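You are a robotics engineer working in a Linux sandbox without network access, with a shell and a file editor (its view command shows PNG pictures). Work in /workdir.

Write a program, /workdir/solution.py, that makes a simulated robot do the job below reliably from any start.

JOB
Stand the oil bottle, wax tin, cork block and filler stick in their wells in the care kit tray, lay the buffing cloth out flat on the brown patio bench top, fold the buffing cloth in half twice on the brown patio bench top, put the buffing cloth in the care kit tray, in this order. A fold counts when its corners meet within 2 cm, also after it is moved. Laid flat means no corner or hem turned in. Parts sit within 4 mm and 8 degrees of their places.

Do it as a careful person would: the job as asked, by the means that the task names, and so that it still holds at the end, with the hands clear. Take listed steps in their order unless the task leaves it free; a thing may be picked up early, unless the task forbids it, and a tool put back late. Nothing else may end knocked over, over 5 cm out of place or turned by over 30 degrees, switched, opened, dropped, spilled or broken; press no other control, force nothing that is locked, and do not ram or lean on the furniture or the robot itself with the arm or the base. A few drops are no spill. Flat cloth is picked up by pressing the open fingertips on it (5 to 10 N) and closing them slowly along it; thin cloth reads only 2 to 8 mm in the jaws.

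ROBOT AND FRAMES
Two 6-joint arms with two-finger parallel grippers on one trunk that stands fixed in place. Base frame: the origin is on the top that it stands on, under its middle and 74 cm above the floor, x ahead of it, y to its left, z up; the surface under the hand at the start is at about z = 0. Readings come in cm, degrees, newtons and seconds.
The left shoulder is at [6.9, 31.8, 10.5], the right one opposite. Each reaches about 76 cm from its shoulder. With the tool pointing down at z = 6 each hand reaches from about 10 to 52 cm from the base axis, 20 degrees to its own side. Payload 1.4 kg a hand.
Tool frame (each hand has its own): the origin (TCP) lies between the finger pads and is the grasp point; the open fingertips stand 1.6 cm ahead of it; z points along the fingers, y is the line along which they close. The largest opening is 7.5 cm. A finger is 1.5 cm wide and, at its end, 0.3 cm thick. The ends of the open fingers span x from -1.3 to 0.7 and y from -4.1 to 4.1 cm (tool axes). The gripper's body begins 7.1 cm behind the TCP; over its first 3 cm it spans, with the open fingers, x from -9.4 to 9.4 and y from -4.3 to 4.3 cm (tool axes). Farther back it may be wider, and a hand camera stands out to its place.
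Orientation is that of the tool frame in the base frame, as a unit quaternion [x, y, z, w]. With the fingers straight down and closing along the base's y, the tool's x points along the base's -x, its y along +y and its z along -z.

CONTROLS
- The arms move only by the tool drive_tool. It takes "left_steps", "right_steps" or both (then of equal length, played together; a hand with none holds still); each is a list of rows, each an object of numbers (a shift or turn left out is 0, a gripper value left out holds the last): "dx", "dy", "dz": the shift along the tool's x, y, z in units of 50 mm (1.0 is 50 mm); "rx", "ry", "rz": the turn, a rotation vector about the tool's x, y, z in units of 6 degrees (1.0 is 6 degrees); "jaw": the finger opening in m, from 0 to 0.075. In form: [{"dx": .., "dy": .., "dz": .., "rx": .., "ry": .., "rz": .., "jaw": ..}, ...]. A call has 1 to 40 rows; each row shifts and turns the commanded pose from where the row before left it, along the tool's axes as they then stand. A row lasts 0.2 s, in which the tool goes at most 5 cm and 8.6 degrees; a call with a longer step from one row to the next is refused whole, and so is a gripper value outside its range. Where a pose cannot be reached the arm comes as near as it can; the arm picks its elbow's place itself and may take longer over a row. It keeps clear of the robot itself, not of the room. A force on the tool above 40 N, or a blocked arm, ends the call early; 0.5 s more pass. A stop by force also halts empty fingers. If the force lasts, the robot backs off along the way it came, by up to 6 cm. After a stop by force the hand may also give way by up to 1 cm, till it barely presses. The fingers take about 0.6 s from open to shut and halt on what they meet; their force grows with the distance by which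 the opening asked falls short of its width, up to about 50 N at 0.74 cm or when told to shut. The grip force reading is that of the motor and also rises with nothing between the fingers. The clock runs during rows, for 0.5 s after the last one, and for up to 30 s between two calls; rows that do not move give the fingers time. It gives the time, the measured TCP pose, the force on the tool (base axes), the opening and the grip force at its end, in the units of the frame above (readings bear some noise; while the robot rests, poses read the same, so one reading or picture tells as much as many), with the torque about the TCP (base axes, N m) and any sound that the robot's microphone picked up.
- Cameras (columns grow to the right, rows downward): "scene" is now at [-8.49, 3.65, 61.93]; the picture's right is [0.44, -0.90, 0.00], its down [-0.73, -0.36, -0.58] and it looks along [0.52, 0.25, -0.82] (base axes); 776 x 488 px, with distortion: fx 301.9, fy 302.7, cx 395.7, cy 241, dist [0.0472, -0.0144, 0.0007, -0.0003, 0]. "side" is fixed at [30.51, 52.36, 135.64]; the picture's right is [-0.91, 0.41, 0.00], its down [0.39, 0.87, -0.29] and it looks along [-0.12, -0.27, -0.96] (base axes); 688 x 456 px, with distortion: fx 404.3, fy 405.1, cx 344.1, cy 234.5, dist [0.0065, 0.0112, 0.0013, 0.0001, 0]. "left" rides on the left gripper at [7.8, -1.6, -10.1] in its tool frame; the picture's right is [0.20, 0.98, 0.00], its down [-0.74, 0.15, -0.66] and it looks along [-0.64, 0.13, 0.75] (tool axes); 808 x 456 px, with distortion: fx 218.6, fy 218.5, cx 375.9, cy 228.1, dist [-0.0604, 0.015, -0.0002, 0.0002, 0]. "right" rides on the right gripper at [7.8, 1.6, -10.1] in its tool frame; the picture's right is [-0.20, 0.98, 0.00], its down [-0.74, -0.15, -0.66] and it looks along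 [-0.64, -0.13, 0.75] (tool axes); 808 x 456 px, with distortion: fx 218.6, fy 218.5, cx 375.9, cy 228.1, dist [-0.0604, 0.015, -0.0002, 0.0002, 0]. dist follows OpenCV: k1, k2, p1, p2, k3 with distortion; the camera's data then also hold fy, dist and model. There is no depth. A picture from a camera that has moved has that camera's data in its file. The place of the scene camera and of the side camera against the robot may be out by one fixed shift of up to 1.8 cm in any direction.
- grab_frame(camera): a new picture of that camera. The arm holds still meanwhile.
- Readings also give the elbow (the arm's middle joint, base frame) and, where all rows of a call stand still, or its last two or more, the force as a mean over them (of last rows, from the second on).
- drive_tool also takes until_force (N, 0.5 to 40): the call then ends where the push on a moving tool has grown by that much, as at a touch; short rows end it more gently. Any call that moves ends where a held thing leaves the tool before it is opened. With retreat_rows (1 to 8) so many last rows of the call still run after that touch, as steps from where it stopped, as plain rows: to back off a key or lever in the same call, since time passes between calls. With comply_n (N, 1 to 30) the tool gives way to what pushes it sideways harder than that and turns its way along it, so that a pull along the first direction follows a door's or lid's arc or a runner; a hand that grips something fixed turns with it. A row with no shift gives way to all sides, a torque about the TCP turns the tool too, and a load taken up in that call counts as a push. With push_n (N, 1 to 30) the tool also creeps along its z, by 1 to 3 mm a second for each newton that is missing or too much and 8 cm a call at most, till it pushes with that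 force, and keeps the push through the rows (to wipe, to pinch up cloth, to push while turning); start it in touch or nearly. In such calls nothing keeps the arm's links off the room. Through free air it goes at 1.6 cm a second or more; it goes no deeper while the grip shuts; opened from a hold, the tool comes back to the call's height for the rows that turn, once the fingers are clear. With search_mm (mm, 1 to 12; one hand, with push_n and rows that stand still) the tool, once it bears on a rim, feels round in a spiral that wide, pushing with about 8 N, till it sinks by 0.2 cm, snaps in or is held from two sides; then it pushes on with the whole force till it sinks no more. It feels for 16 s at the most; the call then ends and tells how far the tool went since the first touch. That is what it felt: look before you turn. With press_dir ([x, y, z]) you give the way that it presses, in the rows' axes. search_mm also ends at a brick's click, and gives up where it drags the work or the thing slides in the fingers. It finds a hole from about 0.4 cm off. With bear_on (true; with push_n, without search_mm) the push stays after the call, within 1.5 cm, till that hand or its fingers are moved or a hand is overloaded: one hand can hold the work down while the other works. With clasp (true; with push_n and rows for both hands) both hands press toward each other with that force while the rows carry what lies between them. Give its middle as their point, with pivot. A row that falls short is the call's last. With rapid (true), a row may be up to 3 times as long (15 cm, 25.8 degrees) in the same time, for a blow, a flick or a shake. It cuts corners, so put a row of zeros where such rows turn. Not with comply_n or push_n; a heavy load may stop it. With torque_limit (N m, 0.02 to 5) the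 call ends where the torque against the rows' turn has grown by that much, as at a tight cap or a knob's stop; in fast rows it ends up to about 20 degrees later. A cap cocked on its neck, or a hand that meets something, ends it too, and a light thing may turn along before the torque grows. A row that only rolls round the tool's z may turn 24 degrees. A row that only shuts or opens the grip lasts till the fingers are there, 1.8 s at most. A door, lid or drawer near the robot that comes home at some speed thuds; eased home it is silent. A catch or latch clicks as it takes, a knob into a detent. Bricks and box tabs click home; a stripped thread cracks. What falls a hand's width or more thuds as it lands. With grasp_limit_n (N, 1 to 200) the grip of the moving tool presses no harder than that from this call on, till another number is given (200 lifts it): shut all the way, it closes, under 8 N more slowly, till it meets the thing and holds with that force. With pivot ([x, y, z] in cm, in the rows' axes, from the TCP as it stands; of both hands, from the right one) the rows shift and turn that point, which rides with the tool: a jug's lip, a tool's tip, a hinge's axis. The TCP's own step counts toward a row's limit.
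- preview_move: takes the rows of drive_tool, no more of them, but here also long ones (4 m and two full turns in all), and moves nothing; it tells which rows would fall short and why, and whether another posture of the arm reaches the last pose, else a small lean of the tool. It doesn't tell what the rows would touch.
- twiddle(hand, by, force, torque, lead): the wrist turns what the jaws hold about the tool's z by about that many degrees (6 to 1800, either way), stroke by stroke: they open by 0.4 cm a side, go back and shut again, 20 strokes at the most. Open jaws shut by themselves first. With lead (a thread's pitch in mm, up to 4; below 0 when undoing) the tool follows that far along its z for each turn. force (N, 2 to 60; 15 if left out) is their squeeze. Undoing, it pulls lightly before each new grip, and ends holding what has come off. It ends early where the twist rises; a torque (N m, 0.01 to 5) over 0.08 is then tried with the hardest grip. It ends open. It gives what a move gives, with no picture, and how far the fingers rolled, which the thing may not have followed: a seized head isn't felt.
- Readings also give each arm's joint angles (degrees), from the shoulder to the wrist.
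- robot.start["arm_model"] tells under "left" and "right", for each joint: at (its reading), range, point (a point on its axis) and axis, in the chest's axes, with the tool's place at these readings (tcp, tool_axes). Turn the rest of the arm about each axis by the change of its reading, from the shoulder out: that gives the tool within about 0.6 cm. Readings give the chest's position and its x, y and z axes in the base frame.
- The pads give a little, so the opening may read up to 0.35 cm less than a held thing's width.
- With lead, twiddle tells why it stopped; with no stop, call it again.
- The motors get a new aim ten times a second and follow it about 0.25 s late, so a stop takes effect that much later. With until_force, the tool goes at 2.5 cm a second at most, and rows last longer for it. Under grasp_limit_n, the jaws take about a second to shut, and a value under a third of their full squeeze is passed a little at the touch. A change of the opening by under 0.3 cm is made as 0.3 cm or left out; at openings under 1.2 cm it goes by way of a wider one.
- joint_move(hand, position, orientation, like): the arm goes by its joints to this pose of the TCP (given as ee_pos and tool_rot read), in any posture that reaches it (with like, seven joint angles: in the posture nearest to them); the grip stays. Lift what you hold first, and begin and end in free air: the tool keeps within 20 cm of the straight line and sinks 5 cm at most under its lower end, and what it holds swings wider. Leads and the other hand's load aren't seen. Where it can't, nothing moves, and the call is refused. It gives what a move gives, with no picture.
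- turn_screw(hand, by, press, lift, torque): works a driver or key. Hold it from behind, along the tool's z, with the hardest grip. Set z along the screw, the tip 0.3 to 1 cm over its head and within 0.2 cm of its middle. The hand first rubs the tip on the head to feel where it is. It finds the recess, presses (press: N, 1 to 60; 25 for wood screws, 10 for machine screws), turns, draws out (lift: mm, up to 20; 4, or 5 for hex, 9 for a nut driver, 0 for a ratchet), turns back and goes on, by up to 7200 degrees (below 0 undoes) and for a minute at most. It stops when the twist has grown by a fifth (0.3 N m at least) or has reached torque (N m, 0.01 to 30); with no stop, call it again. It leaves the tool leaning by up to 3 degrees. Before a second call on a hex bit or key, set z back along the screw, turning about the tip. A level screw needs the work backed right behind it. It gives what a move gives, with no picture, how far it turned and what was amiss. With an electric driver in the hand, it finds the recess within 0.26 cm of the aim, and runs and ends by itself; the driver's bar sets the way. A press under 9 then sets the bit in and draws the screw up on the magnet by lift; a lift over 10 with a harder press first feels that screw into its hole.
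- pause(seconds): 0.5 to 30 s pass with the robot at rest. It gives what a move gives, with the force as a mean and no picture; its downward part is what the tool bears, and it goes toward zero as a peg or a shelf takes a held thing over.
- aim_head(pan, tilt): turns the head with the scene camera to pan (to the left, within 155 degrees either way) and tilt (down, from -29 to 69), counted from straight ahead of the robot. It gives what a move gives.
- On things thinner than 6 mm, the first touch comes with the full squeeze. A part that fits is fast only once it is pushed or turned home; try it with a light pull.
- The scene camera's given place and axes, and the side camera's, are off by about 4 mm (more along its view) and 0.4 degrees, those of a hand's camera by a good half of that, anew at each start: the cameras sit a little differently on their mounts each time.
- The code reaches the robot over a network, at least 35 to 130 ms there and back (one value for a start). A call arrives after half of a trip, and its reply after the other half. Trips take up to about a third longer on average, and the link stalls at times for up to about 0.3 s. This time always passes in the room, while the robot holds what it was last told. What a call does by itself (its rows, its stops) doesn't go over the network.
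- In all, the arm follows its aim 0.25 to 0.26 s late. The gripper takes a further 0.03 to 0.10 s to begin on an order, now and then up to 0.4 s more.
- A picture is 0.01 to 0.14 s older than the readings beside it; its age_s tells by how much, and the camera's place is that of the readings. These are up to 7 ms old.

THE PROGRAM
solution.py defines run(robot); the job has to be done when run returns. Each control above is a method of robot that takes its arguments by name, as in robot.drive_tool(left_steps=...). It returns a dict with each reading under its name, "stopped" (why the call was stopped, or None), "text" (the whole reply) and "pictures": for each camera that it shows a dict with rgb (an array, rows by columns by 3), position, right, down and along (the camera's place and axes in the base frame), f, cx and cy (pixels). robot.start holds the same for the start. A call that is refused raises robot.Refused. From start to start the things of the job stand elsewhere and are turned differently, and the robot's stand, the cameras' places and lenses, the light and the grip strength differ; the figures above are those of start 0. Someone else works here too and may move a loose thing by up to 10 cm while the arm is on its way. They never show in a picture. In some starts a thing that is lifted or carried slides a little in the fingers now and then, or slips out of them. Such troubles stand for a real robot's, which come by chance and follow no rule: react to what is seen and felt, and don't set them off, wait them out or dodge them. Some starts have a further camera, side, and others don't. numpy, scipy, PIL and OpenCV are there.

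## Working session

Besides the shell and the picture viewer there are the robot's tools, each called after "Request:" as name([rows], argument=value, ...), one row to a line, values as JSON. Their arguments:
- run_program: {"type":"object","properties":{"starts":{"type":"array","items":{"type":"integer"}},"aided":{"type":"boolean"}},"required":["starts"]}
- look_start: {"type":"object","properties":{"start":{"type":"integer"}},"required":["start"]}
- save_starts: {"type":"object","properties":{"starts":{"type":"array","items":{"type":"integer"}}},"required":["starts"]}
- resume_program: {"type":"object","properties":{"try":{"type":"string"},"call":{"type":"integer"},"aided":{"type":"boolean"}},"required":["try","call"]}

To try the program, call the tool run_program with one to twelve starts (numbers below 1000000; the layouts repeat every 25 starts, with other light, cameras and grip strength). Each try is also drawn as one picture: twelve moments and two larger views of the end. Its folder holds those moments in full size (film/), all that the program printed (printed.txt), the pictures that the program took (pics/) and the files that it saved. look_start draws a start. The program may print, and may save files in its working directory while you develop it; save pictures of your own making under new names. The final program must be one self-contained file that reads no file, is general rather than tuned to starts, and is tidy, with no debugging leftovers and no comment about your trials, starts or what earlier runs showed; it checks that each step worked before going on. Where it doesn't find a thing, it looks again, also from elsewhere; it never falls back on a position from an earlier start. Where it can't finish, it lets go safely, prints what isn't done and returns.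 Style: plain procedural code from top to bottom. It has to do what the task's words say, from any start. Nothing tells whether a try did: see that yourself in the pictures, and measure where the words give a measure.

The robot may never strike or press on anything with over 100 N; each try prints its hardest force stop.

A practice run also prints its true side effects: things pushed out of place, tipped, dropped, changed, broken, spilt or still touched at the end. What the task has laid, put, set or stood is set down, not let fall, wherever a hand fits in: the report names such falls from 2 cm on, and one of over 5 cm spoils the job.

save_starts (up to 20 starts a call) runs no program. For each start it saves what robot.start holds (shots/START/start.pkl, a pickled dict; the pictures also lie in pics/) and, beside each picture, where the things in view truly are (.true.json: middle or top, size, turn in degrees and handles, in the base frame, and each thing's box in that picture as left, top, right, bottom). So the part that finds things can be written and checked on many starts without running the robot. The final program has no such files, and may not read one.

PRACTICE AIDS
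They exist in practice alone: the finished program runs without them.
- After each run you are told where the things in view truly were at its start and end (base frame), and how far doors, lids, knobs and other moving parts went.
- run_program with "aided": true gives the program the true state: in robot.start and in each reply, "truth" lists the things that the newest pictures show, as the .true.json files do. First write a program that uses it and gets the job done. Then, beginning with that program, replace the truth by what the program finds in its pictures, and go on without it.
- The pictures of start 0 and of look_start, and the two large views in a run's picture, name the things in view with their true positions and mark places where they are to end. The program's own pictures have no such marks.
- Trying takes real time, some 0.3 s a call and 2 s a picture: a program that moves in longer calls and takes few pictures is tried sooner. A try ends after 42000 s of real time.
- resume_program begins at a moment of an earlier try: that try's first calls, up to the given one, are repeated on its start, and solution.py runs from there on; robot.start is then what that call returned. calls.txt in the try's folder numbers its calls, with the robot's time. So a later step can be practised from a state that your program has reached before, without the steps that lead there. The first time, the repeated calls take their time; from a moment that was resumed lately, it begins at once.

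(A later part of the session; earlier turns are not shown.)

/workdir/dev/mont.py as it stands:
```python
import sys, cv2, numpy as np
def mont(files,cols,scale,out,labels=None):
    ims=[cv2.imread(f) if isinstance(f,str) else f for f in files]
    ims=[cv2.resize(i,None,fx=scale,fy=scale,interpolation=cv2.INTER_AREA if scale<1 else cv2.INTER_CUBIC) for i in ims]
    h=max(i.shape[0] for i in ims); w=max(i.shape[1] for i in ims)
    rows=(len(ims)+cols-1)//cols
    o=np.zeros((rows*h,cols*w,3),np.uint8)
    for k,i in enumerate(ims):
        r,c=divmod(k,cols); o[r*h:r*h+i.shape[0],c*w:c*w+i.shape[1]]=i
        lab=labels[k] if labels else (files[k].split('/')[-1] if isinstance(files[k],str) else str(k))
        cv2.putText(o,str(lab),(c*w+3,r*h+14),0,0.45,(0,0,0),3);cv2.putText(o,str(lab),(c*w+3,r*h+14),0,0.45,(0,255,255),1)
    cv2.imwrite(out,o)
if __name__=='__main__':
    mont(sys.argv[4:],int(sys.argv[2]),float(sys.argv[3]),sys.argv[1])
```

Request:
run_program(starts=[1], aided=true)

```text
start 1: the program crashed; ended at 12 s after 16 calls; force stops 0; side effects: none; picture: runs/004_start1/film.png
truly, at the start (base frame, cm): worktop oil bottle middle [59.1, 11.1, 5.2], turned -168.0 degrees; wax tin middle [54.7, -4.2, 1.9], turned 46.0 degrees; cork block middle [46.4, 34.6, 1.9], turned -96.0 degrees; filler stick middle [58.2, 31.2, 3.4], turned 170.0 degrees; buffing cloth middle [6.2, 59.4, 2.0], its own corners [[18.7, 62.2, 0.4], [6.0, 64.0, 0.1], [-6.5, 63.4, 0.1], [1.7, 49.3, 0.1]], 21% lying open; brown patio bench top top [27.0, -15.0, 0.0], turned -90.0 degrees; care kit tray top [28.6, 17.0, 0.6], turned -90.0 degrees; care kit tray middle [32.5, 17.0, 1.8], turned 90.0 degrees
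truly, at the end (base frame, cm): worktop oil bottle middle [59.1, 11.1, 5.2], turned -168.0 degrees; wax tin middle [54.7, -4.2, 1.9], turned 46.0 degrees; cork block middle [46.4, 34.6, 1.9], turned -96.0 degrees; filler stick middle [58.2, 31.2, 3.4], turned 170.0 degrees; buffing cloth middle [6.2, 59.4, 2.0], its own corners [[18.7, 62.2, 0.4], [6.0, 64.0, 0.1], [-6.5, 63.4, 0.1], [1.7, 49.3, 0.1]], 21% lying open; brown patio bench top top [27.0, -15.0, 0.0], turned -90.0 degrees; care kit tray top [28.6, 17.0, 0.6], turned -90.0 degrees; care kit tray middle [32.5, 17.0, 1.8], turned 90.0 degrees
], [1.7, 49.3, 0.1]], 'lies_open': 0.21}, {'name': 'brown patio bench top', 'top': [27.0, -15.0, 0.0], 'size': [118.0, 68.0], 'yaw': -90.0}, {'name': 'care kit tray', 'top': [28.6, 17.0, 0.6], 'size': [24.0, 23.6], 'yaw': -90.0}, {'name': 'care kit tray', 'centre': [32.5, 17.0, 1.8], 'size': [25.6, 33.0, 3.6], 'yaw': 90.0, 'tilt': 0, 'foot_top_z': [0.0, 3.6]}]}
up2 t 3.8 [39.9  29.34 13.25] [-0.8  -0.11  0.34] [-5.0, -0.2, -3.0] [0.6, 25.0, 0.0, 72.2, 82.6, 89.2, 0.9] None [] 1.8
up2 t 4.5 [39.99 29.28 15.21] [-0.8  -0.92  0.23] [-4.9, -0.4, -3.5] [0.7, 25.2, 0.0, 67.3, 86.5, 89.2, 0.9] None [] 2.2
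up2 t 5.3 [39.72 29.29 15.27] [-0.8  -0.34  0.23] [-5.2, 0.4, -3.5] [0.7, 25.2, 0.0, 67.3, 87.1, 89.2, 0.9] None [] 2.6
back.2 t 6.0 [39.72 29.31 15.26] [-0.8  -0.46  0.23] [-0.6, 1.0, -0.7] [0.7, 25.2, 0.0, 67.4, 87.1, 89.2, 0.9] None [] 3.2
back.2 t 6.8 [39.71 29.32 15.26] [-0.8  -0.46  0.34] [3.2, 0.3, 1.2] [0.6, 25.1, 0.0, 67.5, 87.0, 89.2, 0.9] None [] 3.6
back.2 t 7.6 [39.58 29.28 15.11] [-0.8  -0.11  0.23] [5.1, 0.3, 2.6] [0.7, 25.0, 0.0, 67.9, 86.9, 89.2, 0.9] None [] 3.9
back.2 t 8.3 [39.33 29.31 14.86] [-0.8   0.57  0.34] [6.9, 0.1, 3.1] [0.6, 25.0, 0.0, 68.7, 86.9, 89.2, 0.9] None [] 4.3
fwd.2 t 9.1 [39.33 29.29 14.87] [-0.8   0.57  0.23] [2.6, -0.2, -0.4] [0.7, 25.0, 0.0, 68.6, 87.0, 89.2, 0.9] None [] 4.6
fwd.2 t 9.8 [39.34 29.28 14.88] [-0.8   0.69  0.23] [-1.6, 0.4, -1.7] [0.7, 25.1, 0.0, 68.5, 87.1, 89.2, 0.9] None [] 5.0
fwd.2 t 10.6 [39.36 29.27 14.89] [-0.8   0.69  0.23] [-5.1, -0.2, -3.9] [0.7, 25.1, 0.0, 68.4, 87.1, 89.2, 0.9] None [] 5.4
fwd.2 t 11.4 [39.57 29.31 15.1 ] [-0.8   0.11  0.23] [-6.8, 0.7, -3.9] [0.7, 25.2, 0.0, 67.8, 87.2, 89.2, 0.9] None [] 6.0
goto t 12.3 [40.01 27.02 15.4 ] [-0.92 -0.92 -0.46] [-6.8, 1.4, -3.5] [4.1, 25.7, 0.0, 66.2, 87.2, 89.2, 3.7] None [] 6.5
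Traceback (most recent call last):
  File "solution.py", line 34, in run
    r=robot.grab_frame(camera='left'); show('grab',r)
                                       ~~~~^^^^^^^^^^
  File "solution.py", line 16, in show
    p,R=pose(r,h)
        ~~~~^^^^^
  File "solution.py", line 4, in pose
    def pose(r,h): return np.array(r[h+'_ee_pos'],float), Rot.from_quat(r[h+'_tool_rot'])
                                   ~^^^^^^^^^^^^^
KeyError: 'left_ee_pos'
```

```bash
cd /workdir; ls runs/004_start1 runs/004_start1/*/; head -c 3000 runs/004_start1/printed.txt; cat runs/004_start1/calls.txt
```

```text
runs/004_start1:
calls.txt
film
film.png
pics
printed.txt
solution.py

runs/004_start1/film/:
00_0s.png
01_0s.png
02_5s.png
03_5s.png
04_5s.png
05_5s.png
06_11s.png
07_11s.png
08_11s.png
09_11s.png
10_12s.png
11_12s.png

runs/004_start1/pics/:
000_left.json
000_left.png
000_right.json
000_right.png
000_scene.json
000_scene.png
000_side.json
000_side.png
018_left.json
018_left.png
/workdir/runs/004_start1 3.13.15 (main, Aug  5 2026, 12:25:43) [GCC 15.3.0] ['Refused', 'start']
start t 0.0 [39.73 29.32 11.43] [-0.8   0.46  0.34] [-0.6, -0.3, 0.6] [0.6, 24.9, 0.0, 76.7, 78.9, 89.2, 0.9] None ['scene', 'right', 'left', 'side'] 0.0
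zero t 1.0 [39.74 29.29 11.43] [-0.8   0.46  0.23] [0.2, 0.0, -0.5] [0.7, 24.9, 0.0, 76.7, 78.9, 89.2, 0.9] None [] 0.5
zero t 1.9 [39.74 29.29 11.43] [-0.8   0.46  0.23] [-0.2, 0.2, 0.3] [0.7, 24.9, 0.0, 76.7, 78.9, 89.2, 0.9] None [] 0.9
zero t 2.9 [39.74 29.29 11.43] [-0.8   0.46  0.23] [0.2, 0.0, -0.2] [0.7, 24.9, 0.0, 76.7, 78.9, 89.2, 0.9] None [] 1.4
time: 2.9
left_ee_pos: [39.74, 29.29, 11.43]
left_tool_rot: [-0.002, 1.0, -0.007, -0.004]
left_force: [0.2, 0.0, -0.2]
left_mean force: [0.13, -0.13, -0.1]
left_wrist_torque: [-0.01, -0.01, -0.02]
left_width: 7.51
left_gripper_force: 0.0
left_joint angles: [0.7, 24.9, 0.0, 76.7, 78.9, 89.2, 0.9]
left_elbow: [19.1, 29.77, 34.49]
right_ee_pos: [39.9, -29.35, 12.16]
right_tool_rot: [-0.005, 1.0, 0.009, -0.007]
right_force: [-0.2, 0.1, 0.0]
right_mean force: [0.17, -0.12, 0.25]
right_wrist_torque: [-0.03, 0.01, -0.01]
right_width: 7.51
right_gripper_force: 0.1
right_joint angles: [0.6, 25.8, 0.0, 73.7, 81.3, 89.0, 0.0]
right_elbow: [19.52, -29.9, 34.32]
left joints allow a turn about the tool's z of: [120.0, -120.0]
chest position: [0.01, -0.0, 10.5]
chest axes: [[1.0, 0.0, 0.0], [0.0, 1.0, 0.0], [0.0, 0.0, 1.0]]
head pan, tilt: [24.1, 58.1]
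{'stopped': None, 'time': 2.9, 'left_ee_pos': [39.74, 29.29, 11.43], 'left_tool_rot': [-0.002, 1.0, -0.007, -0.004], 'left_force': [0.2, 0.0, -0.2], 'left_mean force': [0.13, -0.13, -0.1], 'left_wrist_torque': [-0.01, -0.01, -0.02], 'left_width': 7.51, 'left_gripper_force': 0.0, 'left_joint angles': [0.7, 24.9, 0.0, 76.7, 78.9, 89.2, 0.9], 'left_elbow': [19.1, 29.77, 34.49], 'right_ee_pos': [39.9, -29.35, 12.16], 'right_tool_rot': [-0.005, 1.0, 0.009, -0.007], 'right_force': [-0.2, 0.1, 0.0], 'right_mean force': [0.17, -0.12, 0.25], 'right_wrist_torque': [-0.03, 0.01, -0.01], 'right_width': 7.51, 'right_gripper_force': 0.1, 'right_joint angles': [0.6, 25.8, 0.0, 73.7, 81.3, 89.0, 0.0], 'right_elbow': [19.52, -29.9, 34.32], "left joints allow a turn about the tool's z of": [120.0, -120.0], 'chest position': [0.01, -0.0, 10.5], 'chest axes': [[1.0, 0.0, 0.0], [0.0, 1.0, 0.0], [0.0, 0.0, 1.0]], 'head pan, tilt': [24.1, 58.1], 'truth': [{'name': 'worktop oil bottle', 'centre': [59.1, 11.1, 5.2], 'size': [3.9, 3.9, 10.4], 'yaw': -168.0, 'tilt': 0, 'foot_top_z': [0.0, 10.4]}, {'name': 'wax tin', 'centre': [54.7, -4.2, 1.9], 'size': [5.4, 5.4, 3.8], 'yaw': 46.0, 'tilt': 0, 'foot_top_z': [0.0, 3.8]}, {'name': 'cork block', 'centre': [46.4, 34.6, 1.9], 'size': [3.6, 5.6, 3.8], 'yaw': -96.0, 'tilt': 0, 'foot_top_z': [0.0, 3.8]}, {'name': 'filler stick', 'centre': [58.2, 31.2, 3.4], 'size': [1.8, 1.8, 6.8], 'yaw': 170.0, 'tilt': 0, 'foot_top_z': [0.0, 6.8]}, {'name': 'buffing cloth', 'centre': [6.2, 59.4, 2.0], 'corners': [[1 1.0 s drive_tool
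2 1.9 s drive_tool
3 2.9 s drive_tool
4 3.8 s drive_tool
5 4.5 s drive_tool
6 5.3 s drive_tool
7 6.0 s drive_tool
8 6.8 s drive_tool
9 7.6 s drive_tool
10 8.3 s drive_tool
11 9.1 s drive_tool
12 9.8 s drive_tool
13 10.6 s drive_tool
14 11.4 s drive_tool
15 12.3 s drive_tool
16 12.4 s grab_frame
```

```bash
cd /workdir; cat > dev/kin0.py <<'E'
import pickle, numpy as np
from scipy.spatial.transform import Rotation as Rot
np.set_printoptions(precision=3,suppress=True,linewidth=150)
for s in (0,1,5):
  d=pickle.load(open(f'shots/{s}/start.pkl','rb'))
  for h in ('left','right'):
    m=d['arm_model'][h]
    P=np.array(m['point']);A=np.array(m['axis']);at=np.array(m['at'])
    # go to zero configuration
    tcp=np.array(m['tcp']);Rt=np.array(m['tool_axes']).T
    q0=np.array([0,0,0,90,90,90,0.])
    P=P.copy();A=A.copy()
    for j in range(7):
        if np.linalg.norm(A[j])<.5: continue
        R=Rot.from_rotvec(A[j]/np.linalg.norm(A[j])*np.radians(q0[j]-at[j]))
        P[j+1:]=P[j]+R.apply(P[j+1:]-P[j]) if j<6 else P[j+1:]; A[j+1:]=R.apply(A[j+1:]) if j<6 else A[j+1:]
        tcp=P[j]+R.apply(tcp-P[j]);Rt=R.as_matrix()@Rt
    print(s,h);print(np.c_[P,A]);print(tcp,Rt.T.ravel())
E
python3 dev/kin0.py
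```

```text
0 left
[[ 6.    30.    -4.09   0.     0.    -1.   ]
 [ 7.999 29.992  0.     0.     1.     0.   ]
 [ 7.999 29.992  0.     0.     0.     0.   ]
 [ 7.998 30.    26.4    0.     1.     0.   ]
 [32.497 29.992 32.402  0.     1.    -0.   ]
 [36.454 29.997 25.006  1.    -0.     0.   ]
 [32.498 30.003 21.472 -0.    -0.     1.   ]]
[28.103 30.003  8.372] [-1. -0. -0. -0.  1.  0.  0.  0. -1.]
0 right
[[  6.    -30.     -4.09    0.      0.      1.   ]
 [  8.    -29.999   0.      0.      1.      0.   ]
 [  8.    -29.999   0.      0.      0.      0.   ]
 [  8.    -29.994  26.406   0.      1.     -0.   ]
 [ 32.496 -29.997  32.405   0.      1.     -0.   ]
 [ 36.446 -30.002  25.008  -1.      0.      0.   ]
 [ 32.493 -29.998  21.472  -0.      0.     -1.   ]]
[ 28.101 -29.995   8.375] [-1. -0.  0. -0.  1.  0. -0.  0. -1.]
1 left
[[ 6.    30.    -4.09   0.     0.    -1.   ]
 [ 8.    30.002  0.    -0.     1.     0.   ]
 [ 8.    30.002  0.     0.     0.     0.   ]
 [ 7.994 29.996 26.398 -0.     1.    -0.   ]
 [32.5   29.997 32.401 -0.     1.    -0.   ]
 [36.444 30.001 24.999  1.     0.     0.   ]
 [32.499 30.005 21.471 -0.    -0.     1.   ]]
[28.094 30.004  8.377] [-1.  0. -0.  0.  1.  0.  0.  0. -1.]
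1 right
[[  6.    -30.     -4.09    0.      0.      1.   ]
 [  8.    -30.     -0.      0.      1.      0.   ]
 [  8.    -30.     -0.      0.      0.      0.   ]
 [  7.995 -29.994  26.402   0.      1.      0.   ]
 [ 32.502 -29.994  32.398   0.      1.      0.   ]
 [ 36.451 -30.002  25.005  -1.      0.      0.   ]
 [ 32.503 -30.     21.466  -0.      0.     -1.   ]]
[ 28.097 -29.996   8.368] [-1. -0.  0. -0.  1.  0. -0.  0. -1.]
5 left
[[ 6.    30.    -4.09   0.     0.    -1.   ]
 [ 8.    30.001 -0.     0.     1.     0.   ]
 [ 8.    30.001 -0.     0.     0.     0.   ]
 [ 7.996 29.996 26.403  0.     1.    -0.   ]
 [32.498 29.996 32.409  0.     1.    -0.   ]
 [36.442 29.996 25.008  1.    -0.     0.   ]
 [32.498 30.002 21.478 -0.    -0.     1.   ]]
[28.096 30.001  8.373] [-1.  0. -0.  0.  1.  0.  0.  0. -1.]
5 right
[[  6.    -30.     -4.09    0.      0.      1.   ]
 [  8.    -29.995   0.     -0.      1.      0.   ]
 [  8.    -29.995   0.      0.      0.      0.   ]
 [  8.    -29.994  26.402  -0.      1.      0.   ]
 [ 32.5   -29.997  32.4    -0.      1.      0.   ]
 [ 36.452 -29.996  24.999  -1.     -0.      0.   ]
 [ 32.503 -30.002  21.467  -0.      0.     -1.   ]]
[ 28.101 -29.995   8.371] [-1.  0.  0.  0.  1. -0. -0.  0. -1.]
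```

View /workdir/runs/004_start1/pics/018_left.png

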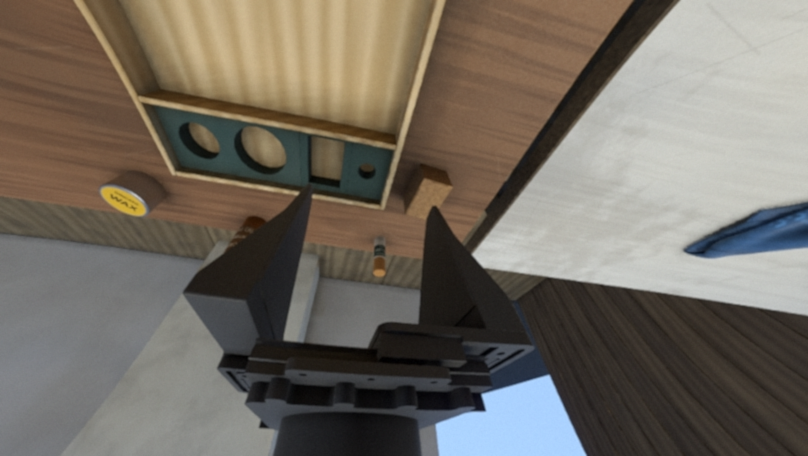

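```bash
cd /workdir; cat > dev/lib0.py <<'E'
import numpy as np, time, pickle, cv2
from scipy.spatial.transform import Rotation as Rot
np.set_printoptions(precision=2,suppress=True,linewidth=170)
BASE={'left':np.array([6,30,10.5]),'right':np.array([6,-30,10.5])}
DOWN=np.diag([-1.,1,-1])
FORE=np.hypot(24.5,6); FANG=np.arctan2(6,24.5)
def rx(a): return Rot.from_euler('x',a,degrees=True).as_matrix()
def ry(a): return Rot.from_euler('y',a,degrees=True).as_matrix()
def rz(a): return Rot.from_euler('z',a,degrees=True).as_matrix()
# q: pan, shoulder, elbow, pitch, side, roll ; all zero = upper arm up, forearm level, tool down
def fk(h,q):
    A=rz(q[0]); p=BASE[h]+A@[2,0,0]
    A=A@ry(q[1]); p=p+A@[0,0,26.4]
    A=A@ry(q[2]); p=p+A@[24.5,0,6]
    A=A@ry(q[3]); p=p+A@[0,0,-7.4]
    A=A@rx(q[4])@rz(q[5]); p=p+A@[-4.4,0,-16.63]
    return p,A@DOWN
def myq(h,ja):
    s=-1 if h=='left' else 1
    return np.array([s*ja[0],ja[1],ja[3]-90,ja[4]-90,-s*(ja[5]-90),-s*ja[6]])
LO=np.array([-148,-88,-88,-178,-88,-118.]);HI=np.array([148,118,85,-2,88,118.])
def ik(h,p,R):
    w=p-4.4*R[:,0]-16.63*R[:,2]-BASE[h]
    q0=np.degrees(np.arctan2(w[1],w[0]))
    th,q4,q5=Rot.from_matrix(rz(-q0)@R@DOWN).as_euler('YXZ',degrees=True)
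    r=np.hypot(w[0],w[1])-2+7.4*np.sin(np.radians(th)); z=w[2]+7.4*np.cos(np.radians(th))
    d=np.hypot(r,z); c=(d*d-26.4**2-FORE**2)/(2*26.4*FORE)
    if abs(c)>1: return None
    b=np.arccos(c)
    q1=np.degrees(np.arctan2(r,z)-np.arctan2(FORE*np.sin(b),26.4+FORE*c))
    q2=np.degrees(b+FANG)-90
    return np.array([q0,q1,q2,th-q1-q2,q4,q5])
def ok(h,p,R,m=2):
    q=ik(h,np.asarray(p,float),R)
    return q is not None and np.all(q>LO+m) and np.all(q<HI-m) and q[2]>-66
def att(yaw,pitch=0,roll=0): return rz(yaw)@ry(-pitch)@rx(roll)@DOWN
def bearing(h,p): return np.degrees(np.arctan2(p[1]-BASE[h][1],p[0]-BASE[h][0]))
def rv(R): return Rot.from_matrix(R).as_rotvec(degrees=True)
def vr(v): return Rot.from_rotvec(v,degrees=True).as_matrix()
class Bot:
    def __init__(s,robot):
        s.robot=robot; s.r=robot.start; s.cmd={h:s.pose(h) for h in BASE}; s.log=[]; s.T0=time.time()
    def pose(s,h): return np.array(s.r[h+'_ee_pos'],float), Rot.from_quat(s.r[h+'_tool_rot']).as_matrix()
    def q(s,h): return myq(h,s.r[h+'_joint angles'])
    def rows(s,h,path,jaw=None):
        p0,R0=s.cmd[h]; out=[]
        for p,R in path:
            d=R0.T@(p-p0)/5; w=rv(R0.T@R)/6
            row=dict(dx=d[0],dy=d[1],dz=d[2],rx=w[0],ry=w[1],rz=w[2])
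            if jaw is not None: row['jaw']=jaw/100
            out.append({k:float(v) for k,v in row.items()}); p0,R0=p,R
        s.cmd[h]=(p0,R0)
        return out
    def linepath(s,h,p,R,step=3,turn=6,start=None):
        p0,R0=start or s.cmd[h]; p=np.asarray(p,float); w=rv(R0.T@R)
        n=int(max(1,np.ceil(np.linalg.norm(p-p0)/step),np.ceil(np.linalg.norm(w)/turn)))
        return [(p0+(p-p0)*t,R0@vr(w*t)) for t in np.arange(1,n+1)/n]
    def jpath(s,h,p,R,step=3.5,turn=7):
        qa=ik(h,*s.cmd[h]); qb=ik(h,np.asarray(p,float),R)
        for n in range(1,200):
            path=[fk(h,qa+(qb-qa)*t) for t in np.arange(0,n+1)/n]
            if all(np.linalg.norm(a[0]-b[0])<step and np.linalg.norm(rv(a[1].T@b[1]))<turn for a,b in zip(path,path[1:])): return path[1:]
    def play(s,h,path,jaw=None,**kw):
        rows=s.rows(h,path,jaw)
        for i in range(0,len(rows),40):
            s.r=s.robot.drive_tool(**{h+'_steps':rows[i:i+40]},**kw)
            if s.r['stopped']: print('STOP',s.r['stopped']); break
    def line(s,h,p,R,step=3,jaw=None,**kw): s.play(h,s.linepath(h,p,R,step),jaw,**kw)
    def go(s,h,p,R,jaw=None):
        assert ok(h,p,R,0),(p,ik(h,np.asarray(p,float),R))
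        s.play(h,s.jpath(h,p,R),jaw)
    def show(s,tag,h):
        p,R=s.pose(h); pc,Rc=s.cmd[h]
        print(tag,h,'t',s.r['time'],'p',p,'dp',p-pc,'dR',rv(R@Rc.T),'dq',ik(h,p,R)-ik(h,pc,Rc),'F',s.r[h+'_force'],'w',s.r[h+'_width'],'rt',round(time.time()-s.T0))
    def grab(s,cam,tag=''):
        r=s.robot.grab_frame(camera=cam); pic=r['pictures'][cam]
        s.log.append(dict(tag=tag,cam=cam,pic=pic,r={k:v for k,v in s.r.items() if k!='pictures'},cmd=dict(s.cmd),truth=r.get('truth')))
        return pic
    def save(s): pickle.dump(s.log,open('log.pkl','wb'))
E
cat > solution.py <<'E'
import sys; sys.path.insert(0,'/workdir/dev')
from lib0 import *
def run(robot):
    b=Bot(robot)
    for h in BASE: print(fk(h,b.q(h))[0],b.pose(h)[0],rv(fk(h,b.q(h))[1]@b.pose(h)[1].T),ik(h,*b.pose(h)),b.q(h))
    h='left'
    for p,dy,pit in [((38,22,16),0,10),((38,17,14),0,10),((44,17,11),0,0),((44,10,10),0,5),((44,24,9),0,0),((47,17,15),0,20),((40,17,14),60,0),((40,17,14),-60,0),((44,17,12),90,0),((44,17,12),-90,0),((35,10,20),0,20),((30,20,13),0,0),((33,17,12),30,0),((45,30,18),-30,25),((45,5,18),40,25)]:
        R=att(bearing(h,p)+dy,pit)
        if not ok(h,p,R): print('no',p,dy,pit,ik(h,np.array(p,float),R)); continue
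        b.go(h,p,R); b.show('go',h); b.grab(h)
    b.go(h,(25,45,22),att(40,25)); b.show('go',h)
    for p,dy,pit in [((14,58,16),0,5),((8,64,16),0,5),((14,68,16),0,5)]:
        R=att(bearing(h,p)+dy,pit)
        if not ok(h,p,R): print('no',p,dy,pit,ik(h,np.array(p,float),R)); continue
        b.go(h,p,R); b.show('go',h); b.grab(h,'cloth')
    b.r=robot.aim_head(pan=15,tilt=48); b.grab('scene')
    h='right'
    for p,dy,pit in [((38,-5,18),0,20),((40,5,16),0,25),((38,10,16),0,25),((30,8,16),0,10),((25,5,14),-40,0),((35,0,14),30,5)]:
        R=att(bearing(h,p)+dy,pit)
        if not ok(h,p,R): print('no',p,dy,pit,ik(h,np.array(p,float),R)); continue
        b.go(h,p,R); b.show('go',h); b.grab(h)
    b.grab('scene')
    b.save()
E
```

```text
(no output)
```

Request:
run_program(starts=[1])

```text
start 1: the program ran to its end; ended at 47 s after 40 calls; force stops 0; side effects: none; picture: runs/005_start1/film.png
truly, at the start (base frame, cm): worktop oil bottle middle [59.1, 11.1, 5.2], turned -168.0 degrees; wax tin middle [54.7, -4.2, 1.9], turned 46.0 degrees; cork block middle [46.4, 34.6, 1.9], turned -96.0 degrees; filler stick middle [58.2, 31.2, 3.4], turned 170.0 degrees; buffing cloth middle [6.2, 59.4, 2.0], its own corners [[18.7, 62.2, 0.4], [6.0, 64.0, 0.1], [-6.5, 63.4, 0.1], [1.7, 49.3, 0.1]], 21% lying open; brown patio bench top top [27.0, -15.0, 0.0], turned -90.0 degrees; care kit tray top [28.6, 17.0, 0.6], turned -90.0 degrees; care kit tray middle [32.5, 17.0, 1.8], turned 90.0 degrees
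truly, at the end (base frame, cm): worktop oil bottle middle [59.1, 11.1, 5.2], turned -168.0 degrees; wax tin middle [54.7, -4.2, 1.9], turned 46.0 degrees; cork block middle [46.4, 34.6, 1.9], turned -96.0 degrees; filler stick middle [58.2, 31.2, 3.4], turned 170.0 degrees; buffing cloth middle [6.2, 59.4, 2.0], its own corners [[18.7, 62.2, 0.4], [6.0, 64.0, 0.1], [-6.5, 63.4, 0.1], [1.7, 49.3, 0.1]], 21% lying open; brown patio bench top top [27.0, -15.0, 0.0], turned -90.0 degrees; care kit tray top [28.6, 17.0, 0.6], turned -90.0 degrees; care kit tray middle [32.5, 17.0, 1.8], turned 90.0 degrees
 dq [ 0.13  1.02 -0.48  0.88 -0.35  0.39] F [6.4, -2.1, 3.8] w 7.51 rt 6
go left t 9.1 p [40.49 16.48 13.33] dp [ 0.49 -0.52 -0.67] dR [-0.32 -0.11 -2.71] dq [-0.6   1.58 -0.8  -0.98 -0.28 -2.11] F [6.7, -2.3, 2.4] w 7.51 rt 8
go left t 13.3 p [40.25 17.13 13.29] dp [ 0.25  0.13 -0.71] dR [0.04 0.57 2.53] dq [ 0.6   1.15 -0.05 -0.57 -0.23  1.93] F [5.0, -2.1, 0.4] w 7.51 rt 11
go left t 18.3 p [43.27 16.73 12.64] dp [-0.73 -0.27  0.64] dR [-0.23  0.12 -2.88] dq [-0.55 -0.88 -0.07  1.03 -0.25 -2.33] F [-5.2, 0.6, -2.1] w 7.51 rt 15
go left t 24.2 p [43.6  17.37 12.47] dp [-0.4   0.37  0.47] dR [-0.19 -0.13  2.63] dq [ 0.32 -0.93  0.32  0.41 -0.11  2.31] F [-4.1, 2.1, -2.3] w 7.51 rt 19
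go left t 27.2 p [35.07 10.17 19.58] dp [ 0.07  0.17 -0.42] dR [ 1.05  1.23 -2.  ] dq [ 0.29  1.29 -0.83  1.17 -0.59 -2.22] F [4.1, -1.7, 3.6] w 7.51 rt 21
go left t 28.6 p [30.48 19.62 12.63] dp [ 0.48 -0.38 -0.37] dR [ 0.02  0.11 -0.56] dq [-0.37  1.39 -0.72 -0.56 -0.02 -0.19] F [4.9, -2.1, 0.0] w 7.51 rt 22
go left t 30.1 p [32.1  17.21 12.01] dp [-0.9   0.21  0.01] dR [ 0.2   0.81 -2.8 ] dq [-0.53 -1.06  1.45  0.44 -0.11 -2.27] F [-4.7, 1.1, -3.1] w 7.51 rt 24
go left t 32.1 p [43.78 29.83 17.96] dp [-1.22 -0.17 -0.04] dR [0.56 1.82 2.41] dq [-0.65 -1.39  1.53  1.09  1.68  2.7 ] F [-5.6, -1.3, -2.5] w 7.51 rt 26
go left t 34.3 p [44.95  4.89 18.54] dp [-0.05 -0.11  0.54] dR [-1.08 -0.03 -3.  ] dq [ 0.34 -0.97  0.48 -0.95 -1.94 -2.97] F [-7.6, 4.9, -6.4] w 7.51 rt 28
go left t 38.6 p [24.95 44.9  22.22] dp [-0.05 -0.1   0.22] dR [-0.06  0.94  0.96] dq [-0.69  0.72 -1.24  1.34  1.17  1.28] F [2.9, 1.3, 3.8] w 7.51 rt 30
go left t 40.4 p [14.07 57.94 15.8 ] dp [ 0.07 -0.06 -0.2 ] dR [0.9  0.06 0.41] dq [-0.28 -0.95  1.5  -1.4   0.38  0.66] F [-1.3, -4.3, -4.2] w 7.51 rt 32
go left t 41.6 p [ 8.16 64.04 16.06] dp [0.16 0.04 0.06] dR [ 1.34  0.27 -0.11] dq [-0.42 -1.23  1.45 -1.54  0.39  0.27] F [-0.4, -5.7, -3.4] w 7.51 rt 33
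no (14, 68, 16) 0 5 [ 78.11  35.44 -40.92   0.48   0.     0.  ]
go right t 45.2 p [37.37 -5.22 16.49] dp [-0.63 -0.22 -1.51] dR [-1.2   3.15  0.29] dq [-0.13  0.98  1.71  0.54  1.07  0.09] F [0.4, 0.1, -1.4] w 7.51 rt 36
go right t 46.5 p [39.17  4.17 15.96] dp [-0.83 -0.83 -0.04] dR [-0.55  1.46  0.11] dq [-0.24 -2.19  3.49  0.12  0.75  0.05] F [-6.7, -6.3, -5.1] w 7.51 rt 37
no (38, 10, 16) 0 25 None
no (30, 8, 16) 0 10 None
no (25, 5, 14) -40 0 [ 57.76  40.68 -44.23   3.56   0.   -36.25]
no (35, 0, 14) 30 5 [ 47.87  42.89 -48.79   1.48   2.35  28.01]
```

```bash
cd /workdir; head -12 runs/005_start1/printed.txt; ls runs/005_start1/pics | grep png | tr '\n' ' '; python3 dev/mont.py dev/m1.png 2 1.15 runs/005_start1/pics/0{06,08,10,18}_left.png
```

```text
[39.71 29.35 11.41] [39.73 29.32 11.43] [ 0.01  0.05 -0.04] [ -0.63  24.9  -13.36 -11.09  -0.81   0.97] [ -0.6  24.9 -13.3 -11.1  -0.8   0.9]
[ 39.9  -29.38  12.18] [ 39.89 -29.37  12.16] [-0.02  0.    0.02] [  0.61  25.76 -16.2   -8.76   0.92  -0.03] [  0.6  25.8 -16.3  -8.7   0.9  -0. ]
go left t 1.2 p [37.87 21.73 15.86] dp [-0.13 -0.27 -0.14] dR [-0.72  1.19  0.13] dq [ 0.01  0.78 -0.64  0.84 -0.95  0.28] F [5.6, -2.0, 4.3] w 7.51 rt 1
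go left t 2.2 p [37.8  17.09 14.92] dp [-0.2   0.09  0.92] dR [-0.61 -0.4   0.31] dq [ 0.22 -0.85 -1.01  1.26 -0.39  0.16] F [0.6, 0.9, 2.2] w 7.51 rt 2
no (44, 17, 11) 0 0 [-18.89  42.56 -40.43  -2.13   0.     0.  ]
go left t 3.5 p [44.29  9.89 10.13] dp [ 0.29 -0.11  0.13] dR [-1.09 -1.22  0.28] dq [ 0.21 -1.23  1.71 -2.07 -0.39  0.11] F [-6.8, 4.2, -3.3] w 7.51 rt 3
go left t 5.1 p [43.92 23.79  8.35] dp [-0.08 -0.21 -0.65] dR [0.15 1.94 0.37] dq [-0.19  2.06 -1.53  1.41 -0.17  0.56] F [7.9, -1.4, 2.2] w 7.51 rt 5
go left t 6.6 p [46.86 17.01 14.45] dp [-0.14  0.01 -0.55] dR [-0.01  1.5   0.38] dq [ 0.13  1.02 -0.48  0.88 -0.35  0.39] F [6.4, -2.1, 3.8] w 7.51 rt 6
go left t 9.1 p [40.49 16.48 13.33] dp [ 0.49 -0.52 -0.67] dR [-0.32 -0.11 -2.71] dq [-0.6   1.58 -0.8  -0.98 -0.28 -2.11] F [6.7, -2.3, 2.4] w 7.51 rt 8
go left t 13.3 p [40.25 17.13 13.29] dp [ 0.25  0.13 -0.71] dR [0.04 0.57 2.53] dq [ 0.6   1.15 -0.05 -0.57 -0.23  1.93] F [5.0, -2.1, 0.4] w 7.51 rt 11
go left t 18.3 p [43.27 16.73 12.64] dp [-0.73 -0.27  0.64] dR [-0.23  0.12 -2.88] dq [-0.55 -0.88 -0.07  1.03 -0.25 -2.33] F [-5.2, 0.6, -2.1] w 7.51 rt 15
go left t 24.2 p [43.6  17.37 12.47] dp [-0.4   0.37  0.47] dR [-0.19 -0.13  2.63] dq [ 0.32 -0.93  0.32  0.41 -0.11  2.31] F [-4.1, 2.1, -2.3] w 7.51 rt 19
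000_left.png 000_right.png 000_scene.png 000_side.png 002_left.png 004_left.png 006_left.png 009_left.png 011_left.png 013_left.png 016_left.png 019_left.png 022_left.png 024_left.png 026_left.png 029_left.png 031_left.png 033_left.png 037_left.png 039_left.png 041_scene.png 043_right.png 045_right.png 046_scene.png [ WARN:0@0.018] global loadsave.cpp:275 findDecoder imread_('runs/005_start1/pics/008_left.png'): can't open/read file: check file path/integrity
[ WARN:0@0.018] global loadsave.cpp:275 findDecoder imread_('runs/005_start1/pics/010_left.png'): can't open/read file: check file path/integrity
[ WARN:0@0.018] global loadsave.cpp:275 findDecoder imread_('runs/005_start1/pics/018_left.png'): can't open/read file: check file path/integrity
Traceback (most recent call last):
  File "/workdir/dev/mont.py", line 14, in <module>
    mont(sys.argv[4:],int(sys.argv[2]),float(sys.argv[3]),sys.argv[1])
    ~~~~^^^^^^^^^^^^^^^^^^^^^^^^^^^^^^^^^^^^^^^^^^^^^^^^^^^^^^^^^^^^^^
  File "/workdir/dev/mont.py", line 4, in mont
    ims=[cv2.resize(i,None,fx=scale,fy=scale,interpolation=cv2.INTER_AREA if scale<1 else cv2.INTER_CUBIC) for i in ims]
         ~~~~~~~~~~^^^^^^^^^^^^^^^^^^^^^^^^^^^^^^^^^^^^^^^^^^^^^^^^^^^^^^^^^^^^^^^^^^^^^^^^^^^^^^^^^^^^^^^
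cv2.error: OpenCV(4.12.0) /io/opencv/modules/imgproc/src/resize.cpp:4208: error: (-215:Assertion failed) !ssize.empty() in function 'resize'
```

```bash
cd /workdir; python3 dev/mont.py dev/m1.png 2 1.15 runs/005_start1/pics/0{04,06,09,19,22,37}_left.png
```

```text
(no output)
```

View /workdir/dev/m1.png

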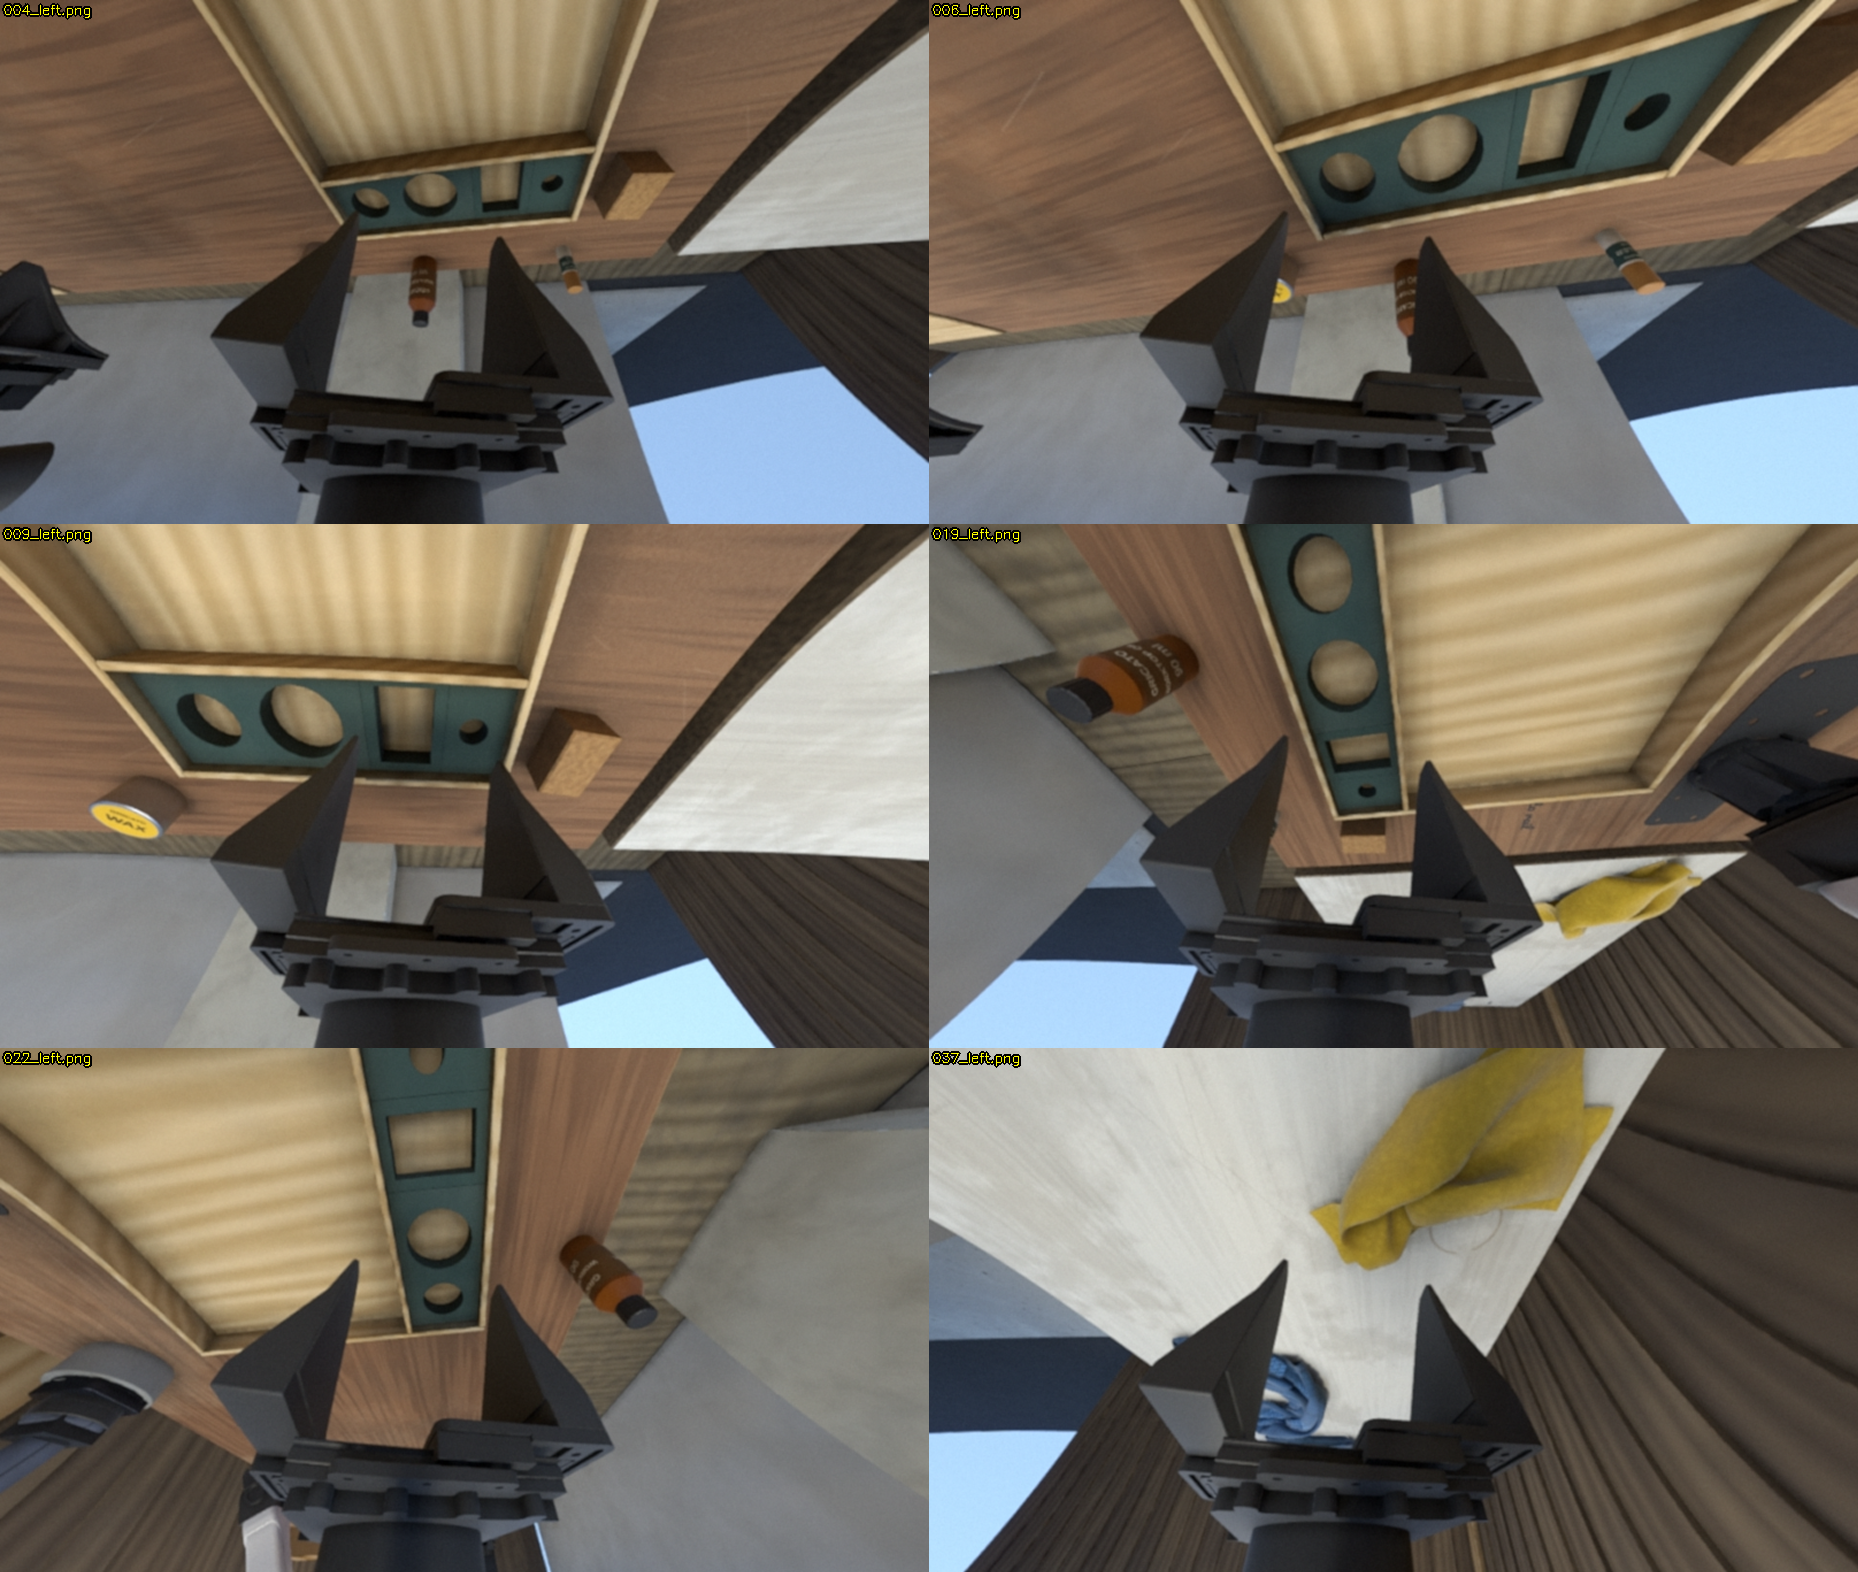

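```bash
cd /workdir; cat > dev/vis0.py <<'E'
import sys; sys.path.insert(0,'/workdir/dev')
from lib0 import *
from scipy.ndimage import map_coordinates
from scipy.optimize import least_squares
def campose(pic): 
    R=np.array([pic['right'],pic['down'],pic['along']]).T
    u,_,v=np.linalg.svd(R); return np.array(pic['position'],float),u@v
def project(pic,P,pose=None):
    c,R=pose or campose(pic); X=(np.asarray(P,float)-c)@R
    z=np.maximum(X[...,2],1e-3); x=X[...,0]/z; y=X[...,1]/z
    k1,k2,p1,p2,k3=pic['dist']; r2=np.minimum(x*x+y*y,9); g=1+k1*r2+k2*r2*r2+k3*r2**3
    u=x*g+2*p1*x*y+p2*(r2+2*x*x); v=y*g+p1*(r2+2*y*y)+2*p2*x*y
    return np.stack([u*pic['f']+pic['cx'],v*pic['fy']+pic['cy']],-1)
def rays(pic,uv,pose=None):
    c,R=pose or campose(pic); uv=np.asarray(uv,float)
    K=np.array([[pic['f'],0,pic['cx']],[0,pic['fy'],pic['cy']],[0,0,1]])
    n=cv2.undistortPointsIter(uv.reshape(-1,1,2),K,np.array(pic['dist'],float),None,None,(3,40,1e-6)).reshape(uv.shape)
    return np.concatenate([n,np.ones(n.shape[:-1]+(1,))],-1)@R.T
def onplane(pic,uv,z,pose=None):
    c,R=pose or campose(pic); d=rays(pic,uv,pose); return c+d*((z-c[2])/d[...,2])[...,None]
def topview(pic,x0,x1,y0,y1,z,res=0.05,pose=None):
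    X,Y=np.meshgrid(np.arange(x1,x0,-res),np.arange(y1,y0,-res),indexing='ij')
    uv=project(pic,np.stack([X,Y,X*0+z],-1),pose).astype(np.float32)
    return cv2.remap(pic['rgb'],uv[...,0],uv[...,1],cv2.INTER_CUBIC)
def wr(f,im): cv2.imwrite(f,np.ascontiguousarray(im[...,::-1]) if im.ndim==3 else im)
E
cat > dev/t1.py <<'E'
from vis0 import *
from mont import mont
L=pickle.load(open('../runs/005_start1/log.pkl','rb'))
ims=[]
for i in (1,3,7,8):
    im=topview(L[i]['pic'],36,52,2,32,3.6,0.035).copy()
    f=lambda x,y:(int((32-y)/.035),int((52-x)/.035))
    cv2.rectangle(im,f(49,29.8),f(16,4.2),(255,0,0),1);cv2.rectangle(im,f(48.2,29),f(40.4,5),(255,0,0),1)
    ims.append(im[...,::-1].copy())
mont(ims,2,1,'m1.png')
E
cd dev; python3 t1.py
```

```text
(no output)
```

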